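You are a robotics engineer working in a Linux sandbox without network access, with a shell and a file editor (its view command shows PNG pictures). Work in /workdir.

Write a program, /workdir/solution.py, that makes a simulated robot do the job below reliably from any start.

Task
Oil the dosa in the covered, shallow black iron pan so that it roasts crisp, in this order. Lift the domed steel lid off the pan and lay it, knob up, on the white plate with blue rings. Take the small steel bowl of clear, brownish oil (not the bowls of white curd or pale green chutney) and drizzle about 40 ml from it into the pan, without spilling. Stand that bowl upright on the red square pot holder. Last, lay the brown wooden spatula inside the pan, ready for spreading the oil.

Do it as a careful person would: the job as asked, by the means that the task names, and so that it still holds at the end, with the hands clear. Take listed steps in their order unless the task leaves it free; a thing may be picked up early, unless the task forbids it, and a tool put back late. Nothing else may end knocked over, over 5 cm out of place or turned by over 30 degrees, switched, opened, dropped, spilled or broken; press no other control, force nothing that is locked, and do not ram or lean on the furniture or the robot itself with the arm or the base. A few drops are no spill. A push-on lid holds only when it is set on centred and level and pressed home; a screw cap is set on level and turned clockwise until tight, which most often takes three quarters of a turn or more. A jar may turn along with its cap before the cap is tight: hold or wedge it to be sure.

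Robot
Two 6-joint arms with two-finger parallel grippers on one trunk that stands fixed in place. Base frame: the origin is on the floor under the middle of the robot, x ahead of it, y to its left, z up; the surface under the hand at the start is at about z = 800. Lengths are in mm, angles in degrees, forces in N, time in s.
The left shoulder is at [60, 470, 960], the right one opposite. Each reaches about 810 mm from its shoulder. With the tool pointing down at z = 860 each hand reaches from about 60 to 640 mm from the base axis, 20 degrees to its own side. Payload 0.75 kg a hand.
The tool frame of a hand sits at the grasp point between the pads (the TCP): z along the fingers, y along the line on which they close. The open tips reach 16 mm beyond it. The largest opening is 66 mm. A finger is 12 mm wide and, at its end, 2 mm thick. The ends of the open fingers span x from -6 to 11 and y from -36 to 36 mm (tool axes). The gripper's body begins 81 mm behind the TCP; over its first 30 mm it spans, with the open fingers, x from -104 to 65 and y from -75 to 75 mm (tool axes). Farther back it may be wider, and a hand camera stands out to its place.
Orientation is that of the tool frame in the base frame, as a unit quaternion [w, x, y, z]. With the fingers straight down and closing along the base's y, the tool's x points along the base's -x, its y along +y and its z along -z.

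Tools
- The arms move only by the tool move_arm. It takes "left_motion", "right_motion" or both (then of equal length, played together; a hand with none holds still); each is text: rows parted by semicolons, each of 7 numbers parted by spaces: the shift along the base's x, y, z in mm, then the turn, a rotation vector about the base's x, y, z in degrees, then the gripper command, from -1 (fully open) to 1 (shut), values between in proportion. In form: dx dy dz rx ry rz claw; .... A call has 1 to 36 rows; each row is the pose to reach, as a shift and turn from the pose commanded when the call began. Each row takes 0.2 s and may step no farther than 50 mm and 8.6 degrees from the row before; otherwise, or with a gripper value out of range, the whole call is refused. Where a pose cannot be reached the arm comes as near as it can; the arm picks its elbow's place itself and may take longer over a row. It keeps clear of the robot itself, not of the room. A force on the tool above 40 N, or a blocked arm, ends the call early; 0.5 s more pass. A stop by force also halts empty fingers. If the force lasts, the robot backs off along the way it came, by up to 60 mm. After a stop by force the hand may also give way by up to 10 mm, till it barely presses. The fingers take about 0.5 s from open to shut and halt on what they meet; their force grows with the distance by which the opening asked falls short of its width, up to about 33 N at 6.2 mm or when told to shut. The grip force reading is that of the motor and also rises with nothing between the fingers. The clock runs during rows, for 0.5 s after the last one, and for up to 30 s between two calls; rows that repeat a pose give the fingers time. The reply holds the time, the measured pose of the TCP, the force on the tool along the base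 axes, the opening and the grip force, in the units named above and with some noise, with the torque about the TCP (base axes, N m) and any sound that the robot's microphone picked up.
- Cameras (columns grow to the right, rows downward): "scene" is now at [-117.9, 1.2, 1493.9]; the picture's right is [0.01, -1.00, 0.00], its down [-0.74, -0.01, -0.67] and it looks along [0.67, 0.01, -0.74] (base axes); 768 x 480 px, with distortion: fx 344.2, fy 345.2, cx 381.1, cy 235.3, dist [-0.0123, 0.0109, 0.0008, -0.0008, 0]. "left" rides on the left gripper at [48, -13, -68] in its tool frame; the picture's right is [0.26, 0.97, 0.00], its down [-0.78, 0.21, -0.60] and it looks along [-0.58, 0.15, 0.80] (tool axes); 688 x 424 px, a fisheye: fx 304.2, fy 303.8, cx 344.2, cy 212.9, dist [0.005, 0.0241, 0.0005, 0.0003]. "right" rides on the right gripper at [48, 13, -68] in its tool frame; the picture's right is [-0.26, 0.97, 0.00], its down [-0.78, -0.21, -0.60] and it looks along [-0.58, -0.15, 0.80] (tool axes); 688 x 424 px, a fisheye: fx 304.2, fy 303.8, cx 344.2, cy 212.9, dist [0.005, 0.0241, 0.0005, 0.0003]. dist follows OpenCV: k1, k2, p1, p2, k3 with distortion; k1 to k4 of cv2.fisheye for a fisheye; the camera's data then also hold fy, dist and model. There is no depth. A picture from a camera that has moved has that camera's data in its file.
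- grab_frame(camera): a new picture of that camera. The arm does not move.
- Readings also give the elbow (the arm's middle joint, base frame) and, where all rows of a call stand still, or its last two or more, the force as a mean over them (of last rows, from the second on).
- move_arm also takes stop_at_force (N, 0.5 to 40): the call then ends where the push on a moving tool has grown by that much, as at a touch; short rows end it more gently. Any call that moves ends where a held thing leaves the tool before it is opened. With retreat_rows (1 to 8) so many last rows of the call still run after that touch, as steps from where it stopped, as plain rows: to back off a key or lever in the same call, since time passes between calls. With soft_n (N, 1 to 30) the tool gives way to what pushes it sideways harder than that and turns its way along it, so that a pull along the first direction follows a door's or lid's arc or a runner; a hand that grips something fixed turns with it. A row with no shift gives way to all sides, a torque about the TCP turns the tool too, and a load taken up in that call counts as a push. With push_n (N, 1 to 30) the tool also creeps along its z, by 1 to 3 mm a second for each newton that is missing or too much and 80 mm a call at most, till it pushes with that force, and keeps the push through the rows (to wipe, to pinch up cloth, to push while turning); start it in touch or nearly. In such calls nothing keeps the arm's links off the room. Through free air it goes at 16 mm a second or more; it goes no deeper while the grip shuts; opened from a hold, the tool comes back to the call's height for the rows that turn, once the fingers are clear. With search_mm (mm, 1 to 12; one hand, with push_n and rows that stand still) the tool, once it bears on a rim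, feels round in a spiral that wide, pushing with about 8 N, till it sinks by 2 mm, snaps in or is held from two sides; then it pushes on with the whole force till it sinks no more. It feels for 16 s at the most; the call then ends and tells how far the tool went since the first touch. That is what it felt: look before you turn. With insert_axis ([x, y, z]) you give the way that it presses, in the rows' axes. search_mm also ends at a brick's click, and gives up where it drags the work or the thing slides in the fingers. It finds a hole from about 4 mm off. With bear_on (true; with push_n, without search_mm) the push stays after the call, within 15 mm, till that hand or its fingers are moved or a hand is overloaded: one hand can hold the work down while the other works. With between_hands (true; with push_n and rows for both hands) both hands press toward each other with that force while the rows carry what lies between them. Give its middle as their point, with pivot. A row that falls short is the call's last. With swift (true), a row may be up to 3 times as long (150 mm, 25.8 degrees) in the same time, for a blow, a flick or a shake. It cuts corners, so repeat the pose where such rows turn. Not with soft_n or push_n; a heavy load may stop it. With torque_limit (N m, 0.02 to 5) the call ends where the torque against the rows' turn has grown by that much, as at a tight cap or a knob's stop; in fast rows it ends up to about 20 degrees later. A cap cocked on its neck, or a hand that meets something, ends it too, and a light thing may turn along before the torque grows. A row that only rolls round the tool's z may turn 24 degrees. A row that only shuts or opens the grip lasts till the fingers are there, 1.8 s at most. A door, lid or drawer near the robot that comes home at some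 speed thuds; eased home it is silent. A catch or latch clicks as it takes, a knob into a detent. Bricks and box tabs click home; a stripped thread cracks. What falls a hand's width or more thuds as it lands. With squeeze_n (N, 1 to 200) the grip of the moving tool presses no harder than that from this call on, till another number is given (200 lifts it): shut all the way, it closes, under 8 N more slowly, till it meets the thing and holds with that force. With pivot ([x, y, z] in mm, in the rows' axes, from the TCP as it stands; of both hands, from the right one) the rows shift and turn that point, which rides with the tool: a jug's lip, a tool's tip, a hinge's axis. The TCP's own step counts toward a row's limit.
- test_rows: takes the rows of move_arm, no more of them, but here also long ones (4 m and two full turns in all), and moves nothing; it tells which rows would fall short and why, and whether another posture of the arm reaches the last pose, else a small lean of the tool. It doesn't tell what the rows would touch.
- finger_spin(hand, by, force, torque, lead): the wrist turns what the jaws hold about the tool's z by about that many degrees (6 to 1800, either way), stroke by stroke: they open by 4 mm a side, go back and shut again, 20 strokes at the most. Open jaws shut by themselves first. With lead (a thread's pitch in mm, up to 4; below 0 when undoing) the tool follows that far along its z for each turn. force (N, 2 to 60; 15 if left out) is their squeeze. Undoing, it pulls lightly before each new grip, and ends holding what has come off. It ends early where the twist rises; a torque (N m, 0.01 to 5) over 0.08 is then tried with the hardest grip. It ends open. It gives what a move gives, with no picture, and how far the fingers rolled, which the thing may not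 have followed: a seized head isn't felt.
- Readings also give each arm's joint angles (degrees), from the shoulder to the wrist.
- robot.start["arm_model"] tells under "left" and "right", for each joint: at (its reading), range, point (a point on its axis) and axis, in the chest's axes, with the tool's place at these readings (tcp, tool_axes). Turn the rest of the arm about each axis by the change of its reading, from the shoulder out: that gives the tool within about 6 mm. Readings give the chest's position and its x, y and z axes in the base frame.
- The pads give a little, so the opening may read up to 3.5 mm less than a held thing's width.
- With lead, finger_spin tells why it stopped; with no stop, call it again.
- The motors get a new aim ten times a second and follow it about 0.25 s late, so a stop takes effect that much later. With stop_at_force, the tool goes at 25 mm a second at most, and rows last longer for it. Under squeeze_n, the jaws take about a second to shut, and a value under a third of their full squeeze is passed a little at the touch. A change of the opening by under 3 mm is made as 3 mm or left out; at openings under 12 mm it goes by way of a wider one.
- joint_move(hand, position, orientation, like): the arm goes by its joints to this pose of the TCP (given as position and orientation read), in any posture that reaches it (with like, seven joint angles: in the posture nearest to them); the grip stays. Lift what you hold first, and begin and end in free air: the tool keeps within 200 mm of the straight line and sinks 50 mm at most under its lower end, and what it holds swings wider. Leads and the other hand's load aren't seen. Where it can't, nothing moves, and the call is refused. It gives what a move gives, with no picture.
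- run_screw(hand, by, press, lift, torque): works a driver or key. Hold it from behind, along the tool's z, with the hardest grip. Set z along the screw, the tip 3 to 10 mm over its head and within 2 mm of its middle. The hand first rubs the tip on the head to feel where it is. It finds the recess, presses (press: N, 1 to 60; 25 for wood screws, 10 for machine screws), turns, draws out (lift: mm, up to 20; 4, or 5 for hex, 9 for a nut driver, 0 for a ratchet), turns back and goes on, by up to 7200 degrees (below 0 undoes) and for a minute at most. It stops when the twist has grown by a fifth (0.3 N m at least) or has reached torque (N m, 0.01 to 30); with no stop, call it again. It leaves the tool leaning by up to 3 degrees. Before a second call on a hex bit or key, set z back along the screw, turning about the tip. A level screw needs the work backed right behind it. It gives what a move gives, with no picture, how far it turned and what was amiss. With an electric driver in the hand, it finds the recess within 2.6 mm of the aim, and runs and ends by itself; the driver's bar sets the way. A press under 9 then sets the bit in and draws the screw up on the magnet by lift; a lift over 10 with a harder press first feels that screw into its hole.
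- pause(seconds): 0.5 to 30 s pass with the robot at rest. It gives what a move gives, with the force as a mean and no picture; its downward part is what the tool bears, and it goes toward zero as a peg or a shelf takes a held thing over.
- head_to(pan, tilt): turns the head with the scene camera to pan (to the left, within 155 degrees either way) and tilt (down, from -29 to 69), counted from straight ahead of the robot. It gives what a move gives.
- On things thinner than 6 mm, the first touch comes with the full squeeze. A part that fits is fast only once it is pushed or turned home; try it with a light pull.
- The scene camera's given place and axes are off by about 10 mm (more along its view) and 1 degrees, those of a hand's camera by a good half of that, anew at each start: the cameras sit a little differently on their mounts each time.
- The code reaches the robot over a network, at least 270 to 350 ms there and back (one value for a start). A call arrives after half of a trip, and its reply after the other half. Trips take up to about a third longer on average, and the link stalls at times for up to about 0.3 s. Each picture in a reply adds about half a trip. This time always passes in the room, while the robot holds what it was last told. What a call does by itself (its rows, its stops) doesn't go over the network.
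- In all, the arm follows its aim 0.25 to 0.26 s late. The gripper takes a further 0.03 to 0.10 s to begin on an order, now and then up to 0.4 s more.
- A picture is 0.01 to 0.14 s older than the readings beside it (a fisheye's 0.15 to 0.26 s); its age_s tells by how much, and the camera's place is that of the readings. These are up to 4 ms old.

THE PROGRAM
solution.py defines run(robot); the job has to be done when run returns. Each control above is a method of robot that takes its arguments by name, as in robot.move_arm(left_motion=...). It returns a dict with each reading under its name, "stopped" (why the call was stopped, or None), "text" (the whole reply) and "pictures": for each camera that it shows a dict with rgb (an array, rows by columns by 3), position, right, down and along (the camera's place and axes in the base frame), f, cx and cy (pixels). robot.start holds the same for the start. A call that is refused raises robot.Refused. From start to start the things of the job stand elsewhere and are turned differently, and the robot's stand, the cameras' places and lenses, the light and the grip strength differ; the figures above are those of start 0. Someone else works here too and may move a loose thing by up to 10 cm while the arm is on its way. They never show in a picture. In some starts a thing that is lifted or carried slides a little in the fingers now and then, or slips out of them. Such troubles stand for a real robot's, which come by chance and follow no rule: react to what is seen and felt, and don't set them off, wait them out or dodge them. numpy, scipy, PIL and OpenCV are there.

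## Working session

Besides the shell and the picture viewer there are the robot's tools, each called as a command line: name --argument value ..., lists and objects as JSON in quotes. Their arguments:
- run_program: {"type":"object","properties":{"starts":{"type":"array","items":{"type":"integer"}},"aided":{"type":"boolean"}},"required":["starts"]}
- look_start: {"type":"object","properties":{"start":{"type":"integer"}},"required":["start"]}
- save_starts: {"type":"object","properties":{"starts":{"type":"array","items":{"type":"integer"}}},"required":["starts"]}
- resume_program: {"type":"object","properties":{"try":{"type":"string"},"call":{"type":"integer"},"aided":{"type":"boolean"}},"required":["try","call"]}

Start 0 reads:
time: 0.0
left_position: [272.6, 99.1, 1072.8]
left_orientation: [-0.003, 0.001, 1.0, 0.005]
left_ft_force: [0.2, 0.2, 0.1]
left_ft_torque: [0.05, -0.05, -0.03]
left_grip_width: 66.0
left_grasp_force: 0.0
left_joint angles: [60.2, 14.4, 0.0, 68.6, 0.0, 97.7, 60.0]
left_elbow: [126.1, 355.0, 1235.9]
right_position: [333.6, -118.7, 1029.1]
right_orientation: [-0.004, -0.001, 1.0, -0.004]
right_ft_force: [0.7, -0.5, -0.5]
right_ft_torque: [0.06, -0.03, 0.0]
right_grip_width: 66.0
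right_grasp_force: 0.0
right_joint angles: [52.1, 17.6, 0.0, 72.2, 0.0, 90.8, 51.9]
right_elbow: [151.0, -353.9, 1228.1]
chest position: [-0.1, -0.1, 960.1]
chest axes: [[1.0, 0.0, 0.0], [0.0, 1.0, 0.0], [0.0, 0.0, 1.0]]
head pan, tilt: [0.8, 47.8]
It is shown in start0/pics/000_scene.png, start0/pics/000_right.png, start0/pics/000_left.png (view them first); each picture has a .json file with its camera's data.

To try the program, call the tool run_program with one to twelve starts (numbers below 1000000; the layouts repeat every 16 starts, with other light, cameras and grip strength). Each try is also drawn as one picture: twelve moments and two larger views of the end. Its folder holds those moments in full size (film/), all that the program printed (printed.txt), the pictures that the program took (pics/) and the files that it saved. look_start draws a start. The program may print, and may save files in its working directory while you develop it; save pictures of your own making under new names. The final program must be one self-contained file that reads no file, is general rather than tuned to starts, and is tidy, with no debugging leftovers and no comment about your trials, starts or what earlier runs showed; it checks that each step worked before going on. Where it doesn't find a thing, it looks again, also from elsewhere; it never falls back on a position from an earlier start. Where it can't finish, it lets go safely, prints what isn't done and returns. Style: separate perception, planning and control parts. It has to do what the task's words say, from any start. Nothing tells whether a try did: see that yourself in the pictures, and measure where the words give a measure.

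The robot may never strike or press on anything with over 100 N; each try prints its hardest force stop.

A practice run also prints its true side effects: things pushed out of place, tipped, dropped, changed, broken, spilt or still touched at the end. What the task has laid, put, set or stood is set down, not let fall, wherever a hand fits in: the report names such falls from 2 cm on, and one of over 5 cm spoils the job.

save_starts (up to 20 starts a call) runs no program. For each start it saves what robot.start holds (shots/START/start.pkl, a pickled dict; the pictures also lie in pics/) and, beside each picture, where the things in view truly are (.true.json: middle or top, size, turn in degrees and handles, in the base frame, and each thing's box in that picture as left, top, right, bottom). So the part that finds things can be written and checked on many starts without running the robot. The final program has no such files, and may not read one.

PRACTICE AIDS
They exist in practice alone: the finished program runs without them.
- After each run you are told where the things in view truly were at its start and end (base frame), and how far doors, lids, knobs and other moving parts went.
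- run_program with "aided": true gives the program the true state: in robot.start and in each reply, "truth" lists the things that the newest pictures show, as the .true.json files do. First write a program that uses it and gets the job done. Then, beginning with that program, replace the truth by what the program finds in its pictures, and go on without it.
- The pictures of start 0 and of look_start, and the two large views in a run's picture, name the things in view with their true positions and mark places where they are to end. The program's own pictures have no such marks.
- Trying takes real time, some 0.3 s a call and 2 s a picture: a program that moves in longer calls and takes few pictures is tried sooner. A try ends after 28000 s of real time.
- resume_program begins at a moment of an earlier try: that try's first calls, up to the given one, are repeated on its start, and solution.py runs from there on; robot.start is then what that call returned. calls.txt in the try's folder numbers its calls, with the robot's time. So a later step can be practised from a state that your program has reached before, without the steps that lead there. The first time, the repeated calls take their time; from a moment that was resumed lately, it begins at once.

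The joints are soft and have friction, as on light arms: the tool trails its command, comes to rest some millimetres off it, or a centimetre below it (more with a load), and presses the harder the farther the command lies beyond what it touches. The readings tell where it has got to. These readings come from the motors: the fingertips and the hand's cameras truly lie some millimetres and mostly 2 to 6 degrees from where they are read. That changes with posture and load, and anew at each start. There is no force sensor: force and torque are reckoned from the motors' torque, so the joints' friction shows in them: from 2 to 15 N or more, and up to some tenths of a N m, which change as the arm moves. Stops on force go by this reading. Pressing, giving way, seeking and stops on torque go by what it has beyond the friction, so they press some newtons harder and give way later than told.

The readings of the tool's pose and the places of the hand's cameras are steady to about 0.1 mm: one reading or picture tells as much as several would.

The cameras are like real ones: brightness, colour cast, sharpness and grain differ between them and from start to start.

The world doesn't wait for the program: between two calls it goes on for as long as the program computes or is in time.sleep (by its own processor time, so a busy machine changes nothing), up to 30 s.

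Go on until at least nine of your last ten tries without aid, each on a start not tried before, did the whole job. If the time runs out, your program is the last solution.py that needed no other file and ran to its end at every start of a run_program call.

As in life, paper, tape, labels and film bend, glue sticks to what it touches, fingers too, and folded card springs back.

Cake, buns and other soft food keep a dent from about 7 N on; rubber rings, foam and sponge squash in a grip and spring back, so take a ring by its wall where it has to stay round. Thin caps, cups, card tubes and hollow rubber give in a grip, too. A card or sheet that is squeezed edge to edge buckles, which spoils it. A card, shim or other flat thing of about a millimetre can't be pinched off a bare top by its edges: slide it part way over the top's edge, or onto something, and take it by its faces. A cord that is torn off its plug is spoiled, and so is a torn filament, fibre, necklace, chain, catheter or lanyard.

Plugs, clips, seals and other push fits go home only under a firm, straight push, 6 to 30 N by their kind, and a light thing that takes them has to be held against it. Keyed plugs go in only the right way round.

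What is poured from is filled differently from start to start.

```bash
cd /workdir; ls -laR . | head -50; cat start0/pics/*.json; nproc; free -g; python3 -c "import cv2, numpy, scipy; print(cv2.__version__, numpy.__version__, scipy.__version__)"; python3 --version
```

```text
.:
total 16
drwxr-xr-x  4 agent agent 4096 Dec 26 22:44 .
drwxr-xr-x 22 root  root  4096 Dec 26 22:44 ..
drwxr-xr-x  2 agent agent 4096 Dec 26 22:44 pics
drwxr-xr-x  3 agent agent 4096 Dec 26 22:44 start0

./pics:
total 8
drwxr-xr-x 2 agent agent 4096 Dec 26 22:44 .
drwxr-xr-x 4 agent agent 4096 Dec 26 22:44 ..

./start0:
total 12
drwxr-xr-x 3 agent agent 4096 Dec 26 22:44 .
drwxr-xr-x 4 agent agent 4096 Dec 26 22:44 ..
drwxr-xr-x 2 agent agent 4096 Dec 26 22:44 pics

./start0/pics:
total 1352
drwxr-xr-x 2 agent agent   4096 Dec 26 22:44 .
drwxr-xr-x 3 agent agent   4096 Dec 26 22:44 ..
-rw-r--r-- 1 agent agent    268 Jan  1  1970 000_left.json
-rw-r--r-- 1 agent agent 421636 Jan  1  1970 000_left.png
-rw-r--r-- 1 agent agent    273 Jan  1  1970 000_right.json
-rw-r--r-- 1 agent agent 446016 Jan  1  1970 000_right.png
-rw-r--r-- 1 agent agent    274 Jan  1  1970 000_scene.json
-rw-r--r-- 1 agent agent 495397 Jan  1  1970 000_scene.png
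{"position": [225.5, 86.0, 1141.0], "right": [-0.2553, 0.9668, 0.0116], "down": [0.7788, 0.1985, 0.5951], "along": [0.573, 0.1609, -0.8036], "f": 304.2, "cx": 344.2, "cy": 212.9, "fy": 303.8, "dist": [0.005, 0.0241, 0.0005, 0.0003], "model": "fisheye", "age_s": 0.217}{"position": [286.7, -106.8, 1097.3], "right": [0.2529, 0.9674, -0.0094], "down": [0.7801, -0.1981, 0.5936], "along": [0.5724, -0.1575, -0.8047], "f": 304.2, "cx": 344.2, "cy": 212.9, "fy": 303.8, "dist": [0.005, 0.0241, 0.0005, 0.0003], "model": "fisheye", "age_s": 0.218}{"position": [-117.9, 1.2, 1493.9], "right": [0.0139, -0.9999, 0.0], "down": [-0.7412, -0.0103, -0.6713], "along": [0.6712, 0.0094, -0.7412], "f": 344.2, "cx": 381.1, "cy": 235.3, "fy": 345.2, "dist": [-0.0123, 0.0109, 0.0008, -0.0008, 0], "model": "radial", "age_s": 0.111}2
               total        used        free      shared  buff/cache   available
Mem:               3           0           3           0           0           3
Swap:              0           0           0
4.12.0 2.3.5 1.16.1
Python 3.13.15
```

View /workdir/start0/pics/000_scene.png

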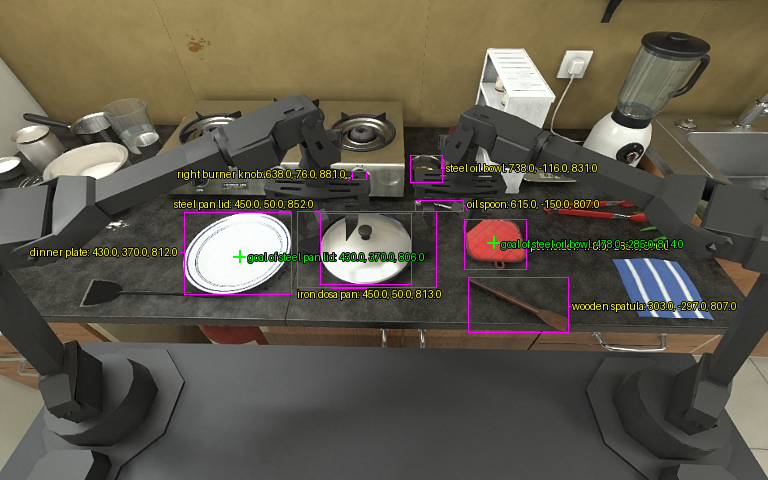

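View /workdir/start0/pics/000_left.png

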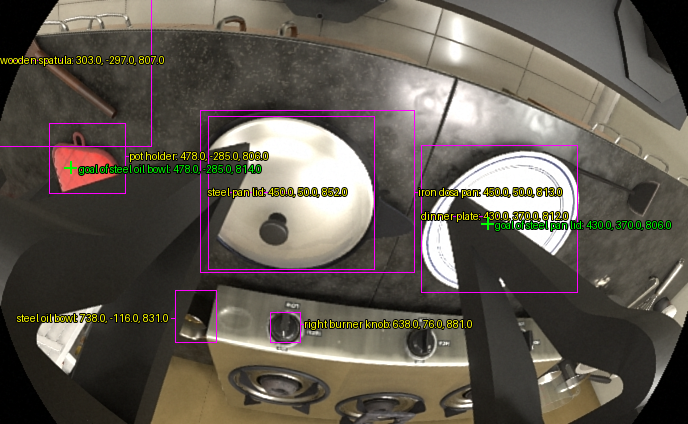

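View /workdir/start0/pics/000_right.png

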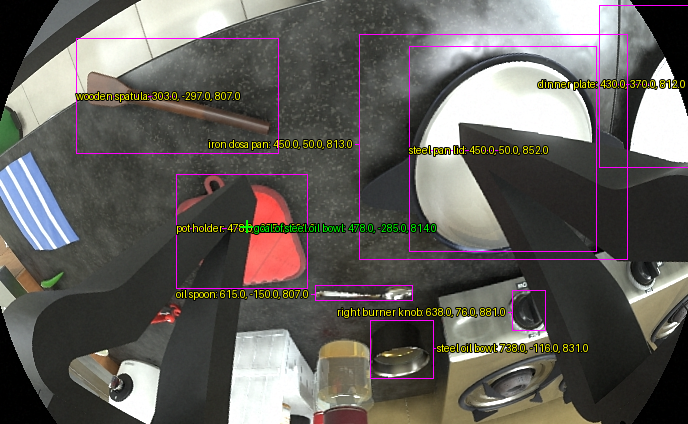

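save_starts --starts '[0,1,2,3,4,5,6,7,8,9,10,11,12,13,14,15]'

```text
shots/0: start.pkl, pics/000_scene.true.json, pics/000_right.true.json, pics/000_left.true.json
shots/1: start.pkl, pics/000_scene.true.json, pics/000_right.true.json, pics/000_left.true.json
shots/2: start.pkl, pics/000_scene.true.json, pics/000_right.true.json, pics/000_left.true.json
shots/3: start.pkl, pics/000_scene.true.json, pics/000_right.true.json, pics/000_left.true.json
shots/4: start.pkl, pics/000_scene.true.json, pics/000_right.true.json, pics/000_left.true.json
shots/5: start.pkl, pics/000_scene.true.json, pics/000_right.true.json, pics/000_left.true.json
shots/6: start.pkl, pics/000_scene.true.json, pics/000_right.true.json, pics/000_left.true.json
shots/7: start.pkl, pics/000_scene.true.json, pics/000_right.true.json, pics/000_left.true.json
shots/8: start.pkl, pics/000_scene.true.json, pics/000_right.true.json, pics/000_left.true.json
shots/9: start.pkl, pics/000_scene.true.json, pics/000_right.true.json, pics/000_left.true.json
shots/10: start.pkl, pics/000_scene.true.json, pics/000_right.true.json, pics/000_left.true.json
shots/11: start.pkl, pics/000_scene.true.json, pics/000_right.true.json, pics/000_left.true.json
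shots/12: start.pkl, pics/000_scene.true.json, pics/000_right.true.json, pics/000_left.true.json
shots/13: start.pkl, pics/000_scene.true.json, pics/000_right.true.json, pics/000_left.true.json
shots/14: start.pkl, pics/000_scene.true.json, pics/000_right.true.json, pics/000_left.true.json
shots/15: start.pkl, pics/000_scene.true.json, pics/000_right.true.json, pics/000_left.true.json
```

```bash
cd /workdir; ls -R shots/0; cat shots/0/pics/000_scene.true.json; echo; python3 -c "
import pickle
d=pickle.load(open('shots/0/start.pkl','rb'))
for k,v in d.items():
    if k=='pictures':
        for c,p in v.items():
            print(c,{a:(b if a!='rgb' else b.shape) for a,b in p.items()})
    else: print(k,repr(v))
"
```

```text
shots/0:
pics
start.pkl

shots/0/pics:
000_left.json
000_left.png
000_left.true.json
000_right.json
000_right.png
000_right.true.json
000_scene.json
000_scene.png
000_scene.true.json
{"time_s": 0.0, "things": [{"name": "steel pan lid", "centre": [450.0, 50.0, 852.0], "size": [232.0, 232.0, 64.0], "yaw": -90.0, "tilt": 0, "foot_top_z": [820.0, 884.0], "box": [320, 213, 411, 284]}, {"name": "dinner plate", "centre": [430.0, 370.0, 812.0], "size": [260.0, 260.0, 24.0], "yaw": -90.0, "tilt": 0, "foot_top_z": [800.0, 824.0], "box": [184, 212, 291, 294]}, {"name": "steel oil bowl", "centre": [738.0, -116.0, 831.0], "size": [96.0, 94.0, 62.0], "yaw": -90.0, "tilt": 0, "foot_top_z": [800.0, 862.0], "box": [410, 155, 442, 182]}, {"name": "iron dosa pan", "centre": [450.0, 50.0, 813.0], "size": [351.0, 251.0, 26.0], "yaw": -90.0, "tilt": 0, "foot_top_z": [800.0, 826.0], "box": [297, 211, 436, 287]}, {"name": "pot holder", "centre": [478.0, -285.0, 806.0], "size": [142.0, 161.0, 12.0], "yaw": 89.0, "tilt": 0, "foot_top_z": [800.0, 812.0], "box": [464, 219, 526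, 269]}, {"name": "wooden spatula", "centre": [303.0, -297.0, 807.0], "size": [227.0, 39.0, 15.0], "yaw": -121.0, "tilt": 0, "foot_top_z": [800.0, 815.0], "box": [468, 277, 568, 332]}, {"name": "oil spoon", "centre": [615.0, -150.0, 807.0], "size": [140.0, 29.0, 14.0], "yaw": 82.0, "tilt": 0, "foot_top_z": [800.0, 814.0], "handles": [[612.0, -169.0, 807.0]], "box": [415, 200, 463, 211]}, {"name": "right burner knob", "centre": [638.0, 76.0, 881.0], "handles": [[626.0, 76.0, 886.0]], "moves": "turns", "axis": [-0.91, 0.0, 0.42], "pivot": [649.0, 76.0, 876.0], "now": 0.0, "shut_open": [0.0, 170.0], "box": [352, 171, 366, 179]}]}
stopped None
text 'time: 0.0\nleft_position: [272.6, 99.1, 1072.8]\nleft_orientation: [-0.003, 0.001, 1.0, 0.005]\nleft_ft_force: [0.2, 0.2, 0.1]\nleft_ft_torque: [0.05, -0.05, -0.03]\nleft_grip_width: 66.0\nleft_grasp_force: 0.0\nleft_joint angles: [60.2, 14.4, 0.0, 68.6, 0.0, 97.7, 60.0]\nleft_elbow: [126.1, 355.0, 1235.9]\nright_position: [333.6, -118.7, 1029.1]\nright_orientation: [-0.004, -0.001, 1.0, -0.004]\nright_ft_force: [0.7, -0.5, -0.5]\nright_ft_torque: [0.06, -0.03, 0.0]\nright_grip_width: 66.0\nright_grasp_force: 0.0\nright_joint angles: [52.1, 17.6, 0.0, 72.2, 0.0, 90.8, 51.9]\nright_elbow: [151.0, -353.9, 1228.1]\nchest position: [-0.1, -0.1, 960.1]\nchest axes: [[1.0, 0.0, 0.0], [0.0, 1.0, 0.0], [0.0, 0.0, 1.0]]\nhead pan, tilt: [0.8, 47.8]'
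time 0.0
left_position [272.6, 99.1, 1072.8]
left_orientation [-0.003, 0.001, 1.0, 0.005]
left_ft_force [0.2, 0.2, 0.1]
left_ft_torque [0.05, -0.05, -0.03]
left_grip_width 66.0
left_grasp_force 0.0
left_joint angles [60.2, 14.4, 0.0, 68.6, 0.0, 97.7, 60.0]
left_elbow [126.1, 355.0, 1235.9]
right_position [333.6, -118.7, 1029.1]
right_orientation [-0.004, -0.001, 1.0, -0.004]
right_ft_force [0.7, -0.5, -0.5]
right_ft_torque [0.06, -0.03, 0.0]
right_grip_width 66.0
right_grasp_force 0.0
right_joint angles [52.1, 17.6, 0.0, 72.2, 0.0, 90.8, 51.9]
right_elbow [151.0, -353.9, 1228.1]
chest position [-0.1, -0.1, 960.1]
chest axes [[1.0, 0.0, 0.0], [0.0, 1.0, 0.0], [0.0, 0.0, 1.0]]
head pan, tilt [0.8, 47.8]
scene {'position': array([-1.1790e+02,  1.2000e+00,  1.4939e+03]), 'right': array([ 0.0139, -0.9999,  0.    ]), 'down': array([-0.7412, -0.0103, -0.6713]), 'along': array([ 0.6712,  0.0094, -0.7412]), 'f': 344.2, 'cx': 381.1, 'cy': 235.3, 'fy': 345.2, 'dist': array([-0.0123,  0.0109,  0.0008, -0.0008,  0.    ]), 'model': 'radial', 'age_s': 0.111, 'rgb': (480, 768, 3)}
right {'position': array([ 286.7, -106.8, 1097.3]), 'right': array([ 0.2529,  0.9674, -0.0094]), 'down': array([ 0.7801, -0.1981,  0.5936]), 'along': array([ 0.5724, -0.1575, -0.8047]), 'f': 304.2, 'cx': 344.2, 'cy': 212.9, 'fy': 303.8, 'dist': array([0.005 , 0.0241, 0.0005, 0.0003]), 'model': 'fisheye', 'age_s': 0.218, 'rgb': (424, 688, 3)}
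left {'position': array([ 225.5,   86. , 1141. ]), 'right': array([-0.2553,  0.9668,  0.0116]), 'down': array([0.7788, 0.1985, 0.5951]), 'along': array([ 0.573 ,  0.1609, -0.8036]), 'f': 304.2, 'cx': 344.2, 'cy': 212.9, 'fy': 303.8, 'dist': array([0.005 , 0.0241, 0.0005, 0.0003]), 'model': 'fisheye', 'age_s': 0.217, 'rgb': (424, 688, 3)}
arm_model {'left': {'at': [60.19, 14.38, 0.0, 68.61, 0.01, 97.72, 60.03], 'range': [[-175.0, 175.0], [-104.0, 70.0], [0.0, 0.0], [2.0, 178.0], [-175.0, 175.0], [-105.0, 126.0], [-175.0, 175.0]], 'point': [[60.0, 470.0, -48.1], [60.0, 470.0, 0.0], [60.0, 470.0, 0.0], [125.7, 355.3, 275.8], [224.4, 183.1, 300.2], [273.8, 97.0, 312.4], [273.1, 98.1, 207.7]], 'axis': [[0.0, 0.0, -1.0], [0.8676, 0.4972, 0.0], [0.0, 0.0, 0.0], [0.8676, 0.4972, 0.0], [-0.4935, 0.8612, -0.122], [0.8677, 0.4972, -0.0002], [0.0064, -0.0107, 0.9999]], 'slides': [False, False, False, False, False, False, False], 'tcp': [272.6, 99.1, 112.7], 'tool_axes': [[-1.0, 0.002, 0.0056], [0.002, 0.9999, 0.0107], [-0.0056, 0.0107, -0.9999]]}, 'right': {'at': [52.06, 17.62, 0.0, 72.22, 0.05, 90.79, 51.9], 'range': [[-175.0, 175.0], [-104.0, 70.0], [0.0, 0.0], [2.0, 178.0], [-175.0, 175.0], [-105.0, 126.0], [-175.0, 175.0]], 'point': [[60.0, -470.0, -48.0], [60.0, -470.0, 0.0], [60.0, -470.0, 0.0], [150.7, -353.6, 267.9], [273.7, -195.9, 268.5], [335.2, -117.0, 268.8], [334.4, -117.9, 164.0]], 'axis': [[0.0, 0.0, 1.0], [-0.7886, 0.6149, 0.0], [0.0, 0.0, 0.0], [-0.7886, 0.6149, 0.0], [0.6148, 0.7886, 0.0028], [-0.7886, 0.6148, 0.0009], [-0.0074, -0.0081, -0.9999]], 'slides': [False, False, False, False, False, False, False], 'tcp': [333.8, -118.7, 69.0], 'tool_axes': [[-1.0, -0.0019, 0.0066], [-0.0019, 1.0, -0.0081], [-0.0066, -0.0081, -0.9999]]}}
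```

```bash
cd /workdir; python3 -c "
import json,glob
for s in range(16):
    seen={}
    for c in ['scene','left','right']:
        t=json.load(open(f'shots/{s}/pics/000_{c}.true.json'))
        L=t if isinstance(t,list) else t.get('things',t)
        for o in L:
            seen.setdefault(o['name'],o)
    print('---',s)
    for n,o in seen.items():
        print({k:v for k,v in o.items() if k!='box'})
" | head -150
```

```text
--- 0
{'name': 'steel pan lid', 'centre': [450.0, 50.0, 852.0], 'size': [232.0, 232.0, 64.0], 'yaw': -90.0, 'tilt': 0, 'foot_top_z': [820.0, 884.0]}
{'name': 'dinner plate', 'centre': [430.0, 370.0, 812.0], 'size': [260.0, 260.0, 24.0], 'yaw': -90.0, 'tilt': 0, 'foot_top_z': [800.0, 824.0]}
{'name': 'steel oil bowl', 'centre': [738.0, -116.0, 831.0], 'size': [96.0, 94.0, 62.0], 'yaw': -90.0, 'tilt': 0, 'foot_top_z': [800.0, 862.0]}
{'name': 'iron dosa pan', 'centre': [450.0, 50.0, 813.0], 'size': [351.0, 251.0, 26.0], 'yaw': -90.0, 'tilt': 0, 'foot_top_z': [800.0, 826.0]}
{'name': 'pot holder', 'centre': [478.0, -285.0, 806.0], 'size': [142.0, 161.0, 12.0], 'yaw': 89.0, 'tilt': 0, 'foot_top_z': [800.0, 812.0]}
{'name': 'wooden spatula', 'centre': [303.0, -297.0, 807.0], 'size': [227.0, 39.0, 15.0], 'yaw': -121.0, 'tilt': 0, 'foot_top_z': [800.0, 815.0]}
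{'name': 'oil spoon', 'centre': [615.0, -150.0, 807.0], 'size': [140.0, 29.0, 14.0], 'yaw': 82.0, 'tilt': 0, 'foot_top_z': [800.0, 814.0], 'handles': [[612.0, -169.0, 807.0]]}
{'name': 'right burner knob', 'centre': [638.0, 76.0, 881.0], 'handles': [[626.0, 76.0, 886.0]], 'moves': 'turns', 'axis': [-0.91, 0.0, 0.42], 'pivot': [649.0, 76.0, 876.0], 'now': 0.0, 'shut_open': [0.0, 170.0]}
--- 1
{'name': 'steel pan lid', 'centre': [400.0, -50.0, 852.0], 'size': [232.0, 232.0, 64.0], 'yaw': -90.0, 'tilt': 0, 'foot_top_z': [820.0, 884.0]}
{'name': 'dinner plate', 'centre': [380.0, 270.0, 812.0], 'size': [260.0, 260.0, 24.0], 'yaw': -90.0, 'tilt': 0, 'foot_top_z': [800.0, 824.0]}
{'name': 'steel oil bowl', 'centre': [688.0, -216.0, 831.0], 'size': [96.0, 94.0, 62.0], 'yaw': -90.0, 'tilt': 0, 'foot_top_z': [800.0, 862.0]}
{'name': 'iron dosa pan', 'centre': [400.0, -50.0, 813.0], 'size': [351.0, 251.0, 26.0], 'yaw': -90.0, 'tilt': 0, 'foot_top_z': [800.0, 826.0]}
{'name': 'pot holder', 'centre': [411.0, -423.0, 806.0], 'size': [142.0, 161.0, 12.0], 'yaw': -96.0, 'tilt': 0, 'foot_top_z': [800.0, 812.0]}
{'name': 'wooden spatula', 'centre': [234.0, -386.0, 807.0], 'size': [227.0, 39.0, 15.0], 'yaw': 90.0, 'tilt': 0, 'foot_top_z': [800.0, 815.0]}
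{'name': 'right burner knob', 'centre': [588.0, -25.0, 881.0], 'handles': [[576.0, -25.0, 886.0]], 'moves': 'turns', 'axis': [-0.91, 0.0, 0.42], 'pivot': [599.0, -25.0, 876.0], 'now': 0.0, 'shut_open': [0.0, 170.0]}
{'name': 'middle burner knob', 'centre': [588.0, 207.0, 881.0], 'handles': [[576.0, 207.0, 886.0]], 'moves': 'turns', 'axis': [-0.91, 0.0, 0.42], 'pivot': [599.0, 207.0, 876.0], 'now': 0.0, 'shut_open': [0.0, 170.0]}
{'name': 'oil spoon', 'centre': [565.0, -250.0, 807.0], 'size': [140.0, 29.0, 14.0], 'yaw': 82.0, 'tilt': 0, 'foot_top_z': [800.0, 814.0], 'handles': [[562.0, -269.0, 807.0]]}
--- 2
{'name': 'steel pan lid', 'centre': [450.0, 0.0, 852.0], 'size': [232.0, 232.0, 64.0], 'yaw': -90.0, 'tilt': 0, 'foot_top_z': [820.0, 884.0]}
{'name': 'dinner plate', 'centre': [495.0, 400.0, 812.0], 'size': [260.0, 260.0, 24.0], 'yaw': -93.0, 'tilt': 0, 'foot_top_z': [800.0, 824.0]}
{'name': 'steel oil bowl', 'centre': [738.0, -166.0, 831.0], 'size': [96.0, 94.0, 62.0], 'yaw': -90.0, 'tilt': 0, 'foot_top_z': [800.0, 862.0]}
{'name': 'iron dosa pan', 'centre': [450.0, 0.0, 813.0], 'size': [351.0, 251.0, 26.0], 'yaw': -90.0, 'tilt': 0, 'foot_top_z': [800.0, 826.0]}
{'name': 'pot holder', 'centre': [471.0, -303.0, 806.0], 'size': [142.0, 161.0, 12.0], 'yaw': 54.0, 'tilt': 0, 'foot_top_z': [800.0, 812.0]}
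{'name': 'wooden spatula', 'centre': [298.0, -419.0, 807.0], 'size': [227.0, 39.0, 15.0], 'yaw': -72.0, 'tilt': 0, 'foot_top_z': [800.0, 815.0]}
{'name': 'right burner knob', 'centre': [638.0, 26.0, 881.0], 'handles': [[626.0, 26.0, 886.0]], 'moves': 'turns', 'axis': [-0.91, 0.0, 0.42], 'pivot': [649.0, 26.0, 876.0], 'now': 0.0, 'shut_open': [0.0, 170.0]}
{'name': 'oil spoon', 'centre': [615.0, -200.0, 807.0], 'size': [140.0, 29.0, 14.0], 'yaw': 82.0, 'tilt': 0, 'foot_top_z': [800.0, 814.0], 'handles': [[612.0, -219.0, 807.0]]}
--- 3
{'name': 'steel pan lid', 'centre': [400.0, 0.0, 852.0], 'size': [232.0, 232.0, 64.0], 'yaw': -90.0, 'tilt': 0, 'foot_top_z': [820.0, 884.0]}
{'name': 'dinner plate', 'centre': [380.0, 320.0, 812.0], 'size': [260.0, 260.0, 24.0], 'yaw': -90.0, 'tilt': 0, 'foot_top_z': [800.0, 824.0]}
{'name': 'steel oil bowl', 'centre': [688.0, -166.0, 831.0], 'size': [96.0, 94.0, 62.0], 'yaw': -90.0, 'tilt': 0, 'foot_top_z': [800.0, 862.0]}
{'name': 'iron dosa pan', 'centre': [400.0, 0.0, 813.0], 'size': [351.0, 251.0, 26.0], 'yaw': -90.0, 'tilt': 0, 'foot_top_z': [800.0, 826.0]}
{'name': 'pot holder', 'centre': [429.0, -301.0, 806.0], 'size': [142.0, 161.0, 12.0], 'yaw': -88.0, 'tilt': 0, 'foot_top_z': [800.0, 812.0]}
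{'name': 'wooden spatula', 'centre': [266.0, -354.0, 807.0], 'size': [227.0, 39.0, 15.0], 'yaw': -74.0, 'tilt': 0, 'foot_top_z': [800.0, 815.0]}
{'name': 'oil spoon', 'centre': [565.0, -200.0, 807.0], 'size': [140.0, 29.0, 14.0], 'yaw': 82.0, 'tilt': 0, 'foot_top_z': [800.0, 814.0], 'handles': [[562.0, -219.0, 807.0]]}
{'name': 'right burner knob', 'centre': [588.0, 26.0, 881.0], 'handles': [[576.0, 26.0, 886.0]], 'moves': 'turns', 'axis': [-0.91, 0.0, 0.42], 'pivot': [599.0, 26.0, 876.0], 'now': 0.0, 'shut_open': [0.0, 170.0]}
{'name': 'middle burner knob', 'centre': [588.0, 257.0, 881.0], 'handles': [[576.0, 257.0, 886.0]], 'moves': 'turns', 'axis': [-0.91, 0.0, 0.42], 'pivot': [599.0, 257.0, 876.0], 'now': 0.0, 'shut_open': [0.0, 170.0]}
{'name': 'lid', 'centre': [722.0, -263.0, 940.0], 'size': [70.0, 70.0, 25.0], 'yaw': -72.0, 'tilt': 0, 'foot_top_z': [927.0, 952.0]}
--- 4
{'name': 'steel pan lid', 'centre': [400.0, 0.0, 852.0], 'size': [232.0, 232.0, 64.0], 'yaw': -90.0, 'tilt': 0, 'foot_top_z': [820.0, 884.0]}
{'name': 'dinner plate', 'centre': [380.0, 320.0, 812.0], 'size': [260.0, 260.0, 24.0], 'yaw': -90.0, 'tilt': 0, 'foot_top_z': [800.0, 824.0]}
{'name': 'steel oil bowl', 'centre': [688.0, -166.0, 831.0], 'size': [96.0, 94.0, 62.0], 'yaw': -90.0, 'tilt': 0, 'foot_top_z': [800.0, 862.0]}
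{'name': 'iron dosa pan', 'centre': [400.0, 0.0, 813.0], 'size': [351.0, 251.0, 26.0], 'yaw': -90.0, 'tilt': 0, 'foot_top_z': [800.0, 826.0]}
{'name': 'pot holder', 'centre': [423.0, -318.0, 806.0], 'size': [142.0, 161.0, 12.0], 'yaw': -139.0, 'tilt': 0, 'foot_top_z': [800.0, 812.0]}
{'name': 'wooden spatula', 'centre': [260.0, -321.0, 807.0], 'size': [227.0, 39.0, 15.0], 'yaw': 93.0, 'tilt': 0, 'foot_top_z': [800.0, 815.0]}
{'name': 'oil spoon', 'centre': [565.0, -200.0, 807.0], 'size': [140.0, 29.0, 14.0], 'yaw': 82.0, 'tilt': 0, 'foot_top_z': [800.0, 814.0], 'handles': [[562.0, -219.0, 807.0]]}
{'name': 'right burner knob', 'centre': [588.0, 26.0, 881.0], 'handles': [[576.0, 26.0, 886.0]], 'moves': 'turns', 'axis': [-0.91, 0.0, 0.42], 'pivot': [599.0, 26.0, 876.0], 'now': 0.0, 'shut_open': [0.0, 170.0]}
{'name': 'lid', 'centre': [722.0, -263.0, 940.0], 'size': [70.0, 70.0, 25.0], 'yaw': -72.0, 'tilt': 0, 'foot_top_z': [927.0, 952.0]}
{'name': 'middle burner knob', 'centre': [588.0, 257.0, 881.0], 'handles': [[576.0, 257.0, 886.0]], 'moves': 'turns', 'axis': [-0.91, 0.0, 0.42], 'pivot': [599.0, 257.0, 876.0], 'now': 0.0, 'shut_open': [0.0, 170.0]}
{'name': 'oil jar', 'centre': [722.0, -263.0, 874.0], 'size': [94.0, 94.0, 149.0], 'yaw': -72.0, 'tilt': 0, 'foot_top_z': [800.0, 949.0]}
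--- 5
{'name': 'steel pan lid', 'centre': [400.0, 0.0, 852.0], 'size': [232.0, 232.0, 64.0], 'yaw': -90.0, 'tilt': 0, 'foot_top_z': [820.0, 884.0]}
{'name': 'dinner plate', 'centre': [380.0, 320.0, 812.0], 'size': [260.0, 260.0, 24.0], 'yaw': -90.0, 'tilt': 0, 'foot_top_z': [800.0, 824.0]}
{'name': 'steel oil bowl', 'centre': [688.0, -166.0, 831.0], 'size': [96.0, 94.0, 62.0], 'yaw': -90.0, 'tilt': 0, 'foot_top_z': [800.0, 862.0]}
{'name': 'iron dosa pan', 'centre': [400.0, 0.0, 813.0], 'size': [351.0, 251.0, 26.0], 'yaw': -90.0, 'tilt': 0, 'foot_top_z': [800.0, 826.0]}
{'name': 'pot holder', 'centre': [419.0, -305.0, 806.0], 'size': [142.0, 161.0, 12.0], 'yaw': 54.0, 'tilt': 0, 'foot_top_z': [800.0, 812.0]}
{'name': 'wooden spatula', 'centre': [280.0, -329.0, 807.0], 'size': [227.0, 39.0, 15.0], 'yaw': -90.0, 'tilt': 0, 'foot_top_z': [800.0, 815.0]}
{'name': 'right burner knob', 'centre': [588.0, 25.0, 881.0], 'handles': [[576.0, 25.0, 886.0]], 'moves': 'turns', 'axis': [-0.91, 0.0, 0.42], 'pivot': [599.0, 25.0, 876.0], 'now': 0.0, 'shut_open': [0.0, 170.0]}
{'name': 'middle burner knob', 'centre': [588.0, 257.0, 881.0], 'handles': [[576.0, 257.0, 886.0]], 'moves': 'turns', 'axis': [-0.91, 0.0, 0.42], 'pivot': [599.0, 257.0, 876.0], 'now': 0.0, 'shut_open': [0.0, 170.0]}
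{'name': 'oil spoon', 'centre': [565.0, -200.0, 807.0], 'size': [140.0, 29.0, 14.0], 'yaw': 82.0, 'tilt': 0, 'foot_top_z': [800.0, 814.0], 'handles': [[562.0, -219.0, 807.0]]}
--- 6
{'name': 'steel pan lid', 'centre': [400.0, 0.0, 852.0], 'size': [232.0, 232.0, 64.0], 'yaw': -90.0, 'tilt': 0, 'foot_top_z': [820.0, 884.0]}
{'name': 'dinner plate', 'centre': [380.0, 320.0, 812.0], 'size': [260.0, 260.0, 24.0], 'yaw': -90.0, 'tilt': 0, 'foot_top_z': [800.0, 824.0]}
{'name': 'steel oil bowl', 'centre': [688.0, -166.0, 831.0], 'size': [96.0, 94.0, 62.0], 'yaw': -90.0, 'tilt': 0, 'foot_top_z': [800.0, 862.0]}
{'name': 'iron dosa pan', 'centre': [400.0, 0.0, 813.0], 'size': [351.0, 251.0, 26.0], 'yaw': -90.0, 'tilt': 0, 'foot_top_z': [800.0, 826.0]}
{'name': 'pot holder', 'centre': [439.0, -277.0, 806.0], 'size': [142.0, 161.0, 12.0], 'yaw': -87.0, 'tilt': 0, 'foot_top_z': [800.0, 812.0]}
{'name': 'wooden spatula', 'centre': [287.0, -403.0, 807.0], 'size': [227.0, 39.0, 15.0], 'yaw': 79.0, 'tilt': 0, 'foot_top_z': [800.0, 815.0]}
{'name': 'right burner knob', 'centre': [588.0, 25.0, 881.0], 'handles': [[576.0, 25.0, 886.0]], 'moves': 'turns', 'axis': [-0.91, 0.0, 0.42], 'pivot': [599.0, 25.0, 876.0], 'now': 0.0, 'shut_open': [0.0, 170.0]}
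{'name': 'oil spoon', 'centre': [565.0, -200.0, 807.0], 'size': [140.0, 29.0, 14.0], 'yaw': 82.0, 'tilt': 0, 'foot_top_z': [800.0, 814.0], 'handles': [[562.0, -219.0, 807.0]]}
{'name': 'middle burner knob', 'centre': [588.0, 257.0, 881.0], 'handles': [[576.0, 257.0, 886.0]], 'moves': 'turns', 'axis': [-0.91, 0.0, 0.42], 'pivot': [599.0, 257.0, 876.0], 'now': 0.0, 'shut_open': [0.0, 170.0]}
{'name': 'lid', 'centre': [721.0, -263.0, 940.0], 'size': [70.0, 70.0, 25.0], 'yaw': -72.0, 'tilt': 0, 'foot_top_z': [927.0, 952.0]}
{'name': 'oil jar', 'centre': [721.0, -263.0, 874.0], 'size': [94.0, 94.0, 149.0], 'yaw': -72.0, 'tilt': 0, 'foot_top_z': [800.0, 949.0]}
{'name': 'low pan support', 'centre': [778.0, 26.0, 925.0], 'size': [205.0, 205.0, 31.0], 'yaw': -45.0, 'tilt': 0, 'foot_top_z': [910.0, 941.0]}
{'name': 'burner head', 'centre': [778.0, 26.0, 913.0], 'size': [70.0, 67.0, 16.0], 'yaw': -90.0, 'tilt': 0, 'foot_top_z': [905.0, 921.0]}
--- 7
{'name': 'steel pan lid', 'centre': [400.0, 0.0, 852.0], 'size': [232.0, 232.0, 64.0], 'yaw': -90.0, 'tilt': 0, 'foot_top_z': [820.0, 884.0]}
{'name': 'dinner plate', 'centre': [380.0, 320.0, 812.0], 'size': [260.0, 260.0, 24.0], 'yaw': -90.0, 'tilt': 0, 'foot_top_z': [800.0, 824.0]}
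{'name': 'steel oil bowl', 'centre': [688.0, -166.0, 831.0], 'size': [96.0, 94.0, 62.0], 'yaw': -90.0, 'tilt': 0, 'foot_top_z': [800.0, 862.0]}
{'name': 'iron dosa pan', 'centre': [400.0, 0.0, 813.0], 'size': [351.0, 251.0, 26.0], 'yaw': -90.0, 'tilt': 0, 'foot_top_z': [800.0, 826.0]}
{'name': 'pot holder', 'centre': [449.0, -381.0, 806.0], 'size': [142.0, 161.0, 12.0], 'yaw': 6.0, 'tilt': 0, 'foot_top_z': [800.0, 812.0]}
{'name': 'wooden spatula', 'centre': [271.0, -416.0, 807.0], 'size': [227.0, 39.0, 15.0], 'yaw': 103.0, 'tilt': 0, 'foot_top_z': [800.0, 815.0]}
{'name': 'oil spoon', 'centre': [565.0, -200.0, 807.0], 'size': [140.0, 29.0, 14.0], 'yaw': 82.0, 'tilt': 0, 'foot_top_z': [800.0, 814.0], 'handles': [[562.0, -219.0, 807.0]]}
{'name': 'right burner knob', 'centre': [588.0, 25.0, 881.0], 'handles': [[576.0, 25.0, 886.0]], 'moves': 'turns', 'axis': [-0.91, 0.0, 0.42], 'pivot': [599.0, 25.0, 876.0], 'now': 0.0, 'shut_open': [0.0, 170.0]}
{'name': 'lid', 'centre': [721.0, -263.0, 940.0], 'size': [70.0, 70.0, 25.0], 'yaw': -72.0, 'tilt': 0, 'foot_top_z': [927.0, 952.0]}
{'name': 'middle burner knob', 'centre': [588.0, 257.0, 881.0], 'handles': [[576.0, 257.0, 886.0]], 'moves': 'turns', 'axis': [-0.91, 0.0, 0.42], 'pivot': [599.0, 257.0, 876.0], 'now': 0.0, 'shut_open': [0.0, 170.0]}
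{'name': 'oil jar', 'centre': [721.0, -263.0, 874.0], 'size': [94.0, 94.0, 149.0], 'yaw': -72.0, 'tilt': 0, 'foot_top_z': [800.0, 949.0]}
--- 8
{'name': 'steel pan lid', 'centre': [400.0, 0.0, 852.0], 'size': [232.0, 232.0, 64.0], 'yaw': -90.0, 'tilt': 0, 'foot_top_z': [820.0, 884.0]}
{'name': 'dinner plate', 'centre': [380.0, 320.0, 812.0], 'size': [260.0, 260.0, 24.0], 'yaw': -90.0, 'tilt': 0, 'foot_top_z': [800.0, 824.0]}
{'name': 'steel oil bowl', 'centre': [688.0, -166.0, 831.0], 'size': [96.0, 94.0, 62.0], 'yaw': -90.0, 'tilt': 0, 'foot_top_z': [800.0, 862.0]}
{'name': 'iron dosa pan', 'centre': [400.0, 0.0, 813.0], 'size': [351.0, 251.0, 26.0], 'yaw': -90.0, 'tilt': 0, 'foot_top_z': [800.0, 826.0]}
{'name': 'pot holder', 'centre': [444.0, -374.0, 806.0], 'size': [142.0, 161.0, 12.0], 'yaw': 85.0, 'tilt': 0, 'foot_top_z': [800.0, 812.0]}
{'name': 'wooden spatula', 'centre': [272.0, -348.0, 807.0], 'size': [227.0, 39.0, 15.0], 'yaw': 64.0, 'tilt': 0, 'foot_top_z': [800.0, 815.0]}
{'name': 'right burner knob', 'centre': [588.0, 25.0, 881.0], 'handles': [[576.0, 25.0, 886.0]], 'moves': 'turns', 'axis': [-0.91, 0.0, 0.42], 'pivot': [599.0, 25.0, 876.0], 'now': 0.0, 'shut_open': [0.0, 170.0]}
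{'name': 'middle burner knob', 'centre': [588.0, 257.0, 881.0], 'handles': [[576.0, 257.0, 886.0]], 'moves': 'turns', 'axis': [-0.91, 0.0, 0.42], 'pivot': [599.0, 257.0, 876.0], 'now': 0.0, 'shut_open': [0.0, 170.0]}
{'name': 'oil spoon', 'centre': [565.0, -200.0, 807.0], 'size': [140.0, 29.0, 14.0], 'yaw': 82.0, 'tilt': 0, 'foot_top_z': [800.0, 814.0], 'handles': [[562.0, -219.0, 807.0]]}
{'name': 'low pan support', 'centre': [778.0, 26.0, 925.0], 'size': [205.0, 205.0, 31.0], 'yaw': -45.0, 'tilt': 0, 'foot_top_z': [910.0, 941.0]}
{'name': 'lid', 'centre': [721.0, -263.0, 940.0], 'size': [70.0, 70.0, 25.0], 'yaw': -72.0, 'tilt': 0, 'foot_top_z': [927.0, 952.0]}
{'name': 'burner head', 'centre': [778.0, 26.0, 913.0], 'size': [70.0, 67.0, 16.0], 'yaw': -90.0, 'tilt': 0, 'foot_top_z': [905.0, 921.0]}
{'name': 'drip tray', 'centre': [778.0, 26.0, 905.0], 'size': [179.0, 179.0, 14.0], 'yaw': -70.0, 'tilt': 0, 'foot_top_z': [898.0, 912.0]}
--- 9
{'name': 'steel pan lid', 'centre': [400.0, 0.0, 852.0], 'size': [232.0, 232.0, 64.0], 'yaw': -90.0, 'tilt': 0, 'foot_top_z': [820.0, 884.0]}
{'name': 'dinner plate', 'centre': [380.0, 320.0, 812.0], 'size': [260.0, 260.0, 24.0], 'yaw': -90.0, 'tilt': 0, 'foot_top_z': [800.0, 824.0]}
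{'name': 'steel oil bowl', 'centre': [688.0, -166.0, 831.0], 'size': [96.0, 94.0, 62.0], 'yaw': -90.0, 'tilt': 0, 'foot_top_z': [800.0, 862.0]}
{'name': 'iron dosa pan', 'centre': [400.0, 0.0, 813.0], 'size': [351.0, 251.0, 26.0], 'yaw': -90.0, 'tilt': 0, 'foot_top_z': [800.0, 826.0]}
{'name': 'pot holder', 'centre': [413.0, -335.0, 806.0], 'size': [142.0, 161.0, 12.0], 'yaw': -101.0, 'tilt': 0, 'foot_top_z': [800.0, 812.0]}
{'name': 'wooden spatula', 'centre': [280.0, -329.0, 807.0], 'size': [227.0, 39.0, 15.0], 'yaw': -90.0, 'tilt': 0, 'foot_top_z': [800.0, 815.0]}
{'name': 'lid', 'centre': [721.0, -263.0, 940.0], 'size': [70.0, 70.0, 25.0], 'yaw': -72.0, 'tilt': 0, 'foot_top_z': [927.0, 952.0]}
{'name': 'oil spoon', 'centre': [565.0, -200.0, 807.0], 'size': [140.0, 29.0, 14.0], 'yaw': 82.0, 'tilt': 0, 'foot_top_z': [800.0, 814.0], 'handles': [[562.0, -219.0, 807.0]]}
{'name': 'right burner knob', 'centre': [588.0, 25.0, 881.0], 'handles': [[576.0, 25.0, 886.0]], 'moves': 'turns', 'axis': [-0.91, 0.0, 0.42], 'pivot': [599.0, 25.0, 876.0], 'now': 0.0, 'shut_open': [0.0, 170.0]}
{'name': 'oil jar', 'centre': [721.0, -263.0, 874.0], 'size': [94.0, 94.0, 149.0], 'yaw': -72.0, 'tilt': 0, 'foot_top_z': [800.0, 949.0]}
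{'name': 'black pepper jar', 'centre': [780.0, -395.0, 1045.0], 'size': [40.0, 40.0, 80.0], 'yaw': 180.0, 'tilt': 0, 'foot_top_z': [1005.0, 1085.0]}
{'name': 'turmeric jar', 'centre': [765.0, -395.0, 923.0], 'size': [40.0, 40.0, 80.0], 'yaw': 180.0, 'tilt': 0, 'foot_top_z': [883.0, 963.0]}
{'name': 'middle burner knob', 'centre': [588.0, 257.0, 881.0], 'handles': [[576.0, 257.0, 886.0]], 'moves': 'turns', 'axis': [-0.91, 0.0, 0.42], 'pivot': [599.0, 257.0, 876.0], 'now': 0.0, 'shut_open': [0.0, 170.0]}
{'name': 'spice rack', 'centre': [778.0, -393.0, 951.0], 'size': [111.0, 296.0, 303.0], 'yaw': -90.0, 'tilt': 0, 'foot_top_z': [800.0, 1103.0]}
{'name': 'salt jar', 'centre': [786.0, -313.0, 860.0], 'size': [45.0, 45.0, 120.0], 'yaw': -90.0, 'tilt': 0, 'foot_top_z': [800.0, 920.0]}
--- 10
{'name': 'steel pan lid', 'centre': [400.0, 0.0, 852.0], 'size': [232.0, 232.0, 64.0], 'yaw': -90.0, 'tilt': 0, 'foot_top_z': [820.0, 884.0]}
{'name': 'dinner plate', 'centre': [450.0, 438.0, 812.0], 'size': [260.0, 260.0, 24.0], 'yaw': -90.0, 'tilt': 0, 'foot_top_z': [800.0, 824.0]}
{'name': 'steel oil bowl', 'centre': [688.0, -166.0, 831.0], 'size': [96.0, 94.0, 62.0], 'yaw': -90.0, 'tilt': 0, 'foot_top_z': [800.0, 862.0]}
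{'name': 'iron dosa pan', 'centre': [400.0, 0.0, 813.0], 'size': [351.0, 251.0, 26.0], 'yaw': -90.0, 'tilt': 0, 'foot_top_z': [800.0, 826.0]}
{'name': 'pot holder', 'centre': [402.0, -418.0, 806.0], 'size': [142.0, 161.0, 12.0], 'yaw': -157.0, 'tilt': 0, 'foot_top_z': [800.0, 812.0]}
{'name': 'wooden spatula', 'centre': [244.0, -430.0, 807.0], 'size': [227.0, 39.0, 15.0], 'yaw': -84.0, 'tilt': 0, 'foot_top_z': [800.0, 815.0]}
{'name': 'oil spoon', 'centre': [565.0, -200.0, 807.0], 'size': [140.0, 29.0, 14.0], 'yaw': 82.0, 'tilt': 0, 'foot_top_z': [800.0, 814.0], 'handles': [[562.0, -219.0, 807.0]]}
{'name': 'right burner knob', 'centre': [588.0, 26.0, 881.0], 'handles': [[576.0, 26.0, 886.0]], 'moves': 'turns', 'axis': [-0.91, 0.0, 0.42], 'pivot': [599.0, 26.0, 876.0], 'now': 0.0, 'shut_open': [0.0, 170.0]}
{'name': 'lid', 'centre': [722.0, -263.0, 940.0], 'size': [70.0, 70.0, 25.0], 'yaw': -72.0, 'tilt': 0, 'foot_top_z': [927.0, 952.0]}
{'name': 'oil jar', 'centre': [722.0, -263.0, 874.0], 'size': [94.0, 94.0, 149.0], 'yaw': -72.0, 'tilt': 0, 'foot_top_z': [800.0, 949.0]}
{'name': 'middle burner knob', 'centre': [588.0, 257.0, 881.0], 'handles': [[576.0, 257.0, 886.0]], 'moves': 'turns', 'axis': [-0.91, 0.0, 0.42], 'pivot': [599.0, 257.0, 876.0], 'now': 0.0, 'shut_open': [0.0, 170.0]}
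--- 11
{'name': 'steel pan lid', 'centre': [400.0, 50.0, 852.0], 'size': [232.0, 232.0, 64.0], 'yaw': -90.0, 'tilt': 0, 'foot_top_z': [820.0, 884.0]}
{'name': 'dinner plate', 'centre': [450.0, 410.0, 812.0], 'size': [260.0, 260.0, 24.0], 'yaw': 88.0, 'tilt': 0, 'foot_top_z': [800.0, 824.0]}
{'name': 'steel oil bowl', 'centre': [688.0, -116.0, 831.0], 'size': [96.0, 94.0, 62.0], 'yaw': -90.0, 'tilt': 0, 'foot_top_z': [800.0, 862.0]}
{'name': 'iron dosa pan', 'centre': [400.0, 50.0, 813.0], 'size': [351.0, 251.0, 26.0], 'yaw': -90.0, 'tilt': 0, 'foot_top_z': [800.0, 826.0]}
{'name': 'pot holder', 'centre': [417.0, -275.0, 806.0], 'size': [142.0, 161.0, 12.0], 'yaw': -117.0, 'tilt': 0, 'foot_top_z': [800.0, 812.0]}
{'name': 'wooden spatula', 'centre': [235.0, -301.0, 807.0], 'size': [227.0, 39.0, 15.0], 'yaw': -103.0, 'tilt': 0, 'foot_top_z': [800.0, 815.0]}
{'name': 'oil spoon', 'centre': [565.0, -150.0, 807.0], 'size': [140.0, 29.0, 14.0], 'yaw': 82.0, 'tilt': 0, 'foot_top_z': [800.0, 814.0], 'handles': [[562.0, -169.0, 807.0]]}
{'name': 'right burner knob', 'centre': [588.0, 76.0, 881.0], 'handles': [[576.0, 76.0, 886.0]], 'moves': 'turns', 'axis': [-0.91, 0.0, 0.42], 'pivot': [599.0, 76.0, 876.0], 'now': 0.0, 'shut_open': [0.0, 170.0]}
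{'name': 'lid', 'centre': [722.0, -213.0, 940.0], 'size': [70.0, 70.0, 25.0], 'yaw': -72.0, 'tilt': 0, 'foot_top_z': [927.0, 952.0]}
{'name': 'middle burner knob', 'centre': [588.0, 307.0, 881.0], 'handles': [[576.0, 307.0, 886.0]], 'moves': 'turns', 'axis': [-0.91, 0.0, 0.42], 'pivot': [599.0, 307.0, 876.0], 'now': 0.0, 'shut_open': [0.0, 170.0]}
{'name': 'oil jar', 'centre': [722.0, -213.0, 874.0], 'size': [94.0, 94.0, 149.0], 'yaw': -72.0, 'tilt': 0, 'foot_top_z': [800.0, 949.0]}
--- 12
{'name': 'steel pan lid', 'centre': [400.0, 0.0, 852.0], 'size': [232.0, 232.0, 64.0], 'yaw': -90.0, 'tilt': 0, 'foot_top_z': [820.0, 884.0]}
{'name': 'dinner plate', 'centre': [380.0, 320.0, 812.0], 'size': [260.0, 260.0, 24.0], 'yaw': -90.0, 'tilt': 0, 'foot_top_z': [800.0, 824.0]}
{'name': 'steel oil bowl', 'centre': [688.0, -166.0, 831.0], 'size': [96.0, 94.0, 62.0], 'yaw': -90.0, 'tilt': 0, 'foot_top_z': [800.0, 862.0]}
{'name': 'iron dosa pan', 'centre': [400.0, 0.0, 813.0], 'size': [351.0, 251.0, 26.0], 'yaw': -90.0, 'tilt': 0, 'foot_top_z': [800.0, 826.0]}
{'name': 'pot holder', 'centre': [440.0, -300.0, 806.0], 'size': [142.0, 161.0, 12.0], 'yaw': -90.0, 'tilt': 0, 'foot_top_z': [800.0, 812.0]}
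{'name': 'wooden spatula', 'centre': [269.0, -364.0, 807.0], 'size': [227.0, 39.0, 15.0], 'yaw': -72.0, 'tilt': 0, 'foot_top_z': [800.0, 815.0]}
{'name': 'right burner knob', 'centre': [588.0, 26.0, 881.0], 'handles': [[576.0, 26.0, 886.0]], 'moves': 'turns', 'axis': [-0.91, 0.0, 0.42], 'pivot': [599.0, 26.0, 876.0], 'now': 0.0, 'shut_open': [0.0, 170.0]}
{'name': 'middle burner knob', 'centre': [588.0, 257.0, 881.0], 'handles': [[576.0, 257.0, 886.0]], 'moves': 'turns', 'axis': [-0.91, 0.0, 0.42], 'pivot': [599.0, 257.0, 876.0], 'now': 0.0, 'shut_open': [0.0, 170.0]}Exception ignored on flushing sys.stdout:
BrokenPipeError: [Errno 32] Broken pipe
```

```bash
cd /workdir; mkdir -p dev; python3 -c "
import json,glob,pickle,cv2,numpy as np
for s in range(16):
    seen={}
    for c in ['scene','left','right']:
        t=json.load(open(f'shots/{s}/pics/000_{c}.true.json'))
        for o in t['things']:
            seen.setdefault(o['name'],o)
    d=pickle.load(open(f'shots/{s}/start.pkl','rb'))
    print(s,[ (n.split()[-1],seen[n]['centre'][:2],seen[n]['yaw']) for n in ['steel pan lid','dinner plate','steel oil bowl','pot holder','wooden spatula'] if n in seen], d['left_position'],d['right_position'],d['head pan, tilt'],d['scene']['position'],d['scene']['f'])
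for k in range(4):
    ims=[cv2.imread(f'shots/{s}/pics/000_scene.png') for s in range(4*k,4*k+4)]
    cv2.imwrite(f'dev/m{k}.png',np.vstack([np.hstack(ims[:2]),np.hstack(ims[2:])]))
"
```

```text
Traceback (most recent call last):
  File "<string>", line 10, in <module>
    print(s,[ (n.split()[-1],seen[n]['centre'][:2],seen[n]['yaw']) for n in ['steel pan lid','dinner plate','steel oil bowl','pot holder','wooden spatula'] if n in seen], d['left_position'],d['right_position'],d['head pan, tilt'],d['scene']['position'],d['scene']['f'])
                                                                                                                                                                                                                                      ~^^^^^^^^^
KeyError: 'scene'
```

View /workdir/dev/m0.png

```text
The path /workdir/dev/m0.png does not exist. Please provide a valid path.
```

View /workdir/dev/m2.png

```text
The path /workdir/dev/m2.png does not exist. Please provide a valid path.
```

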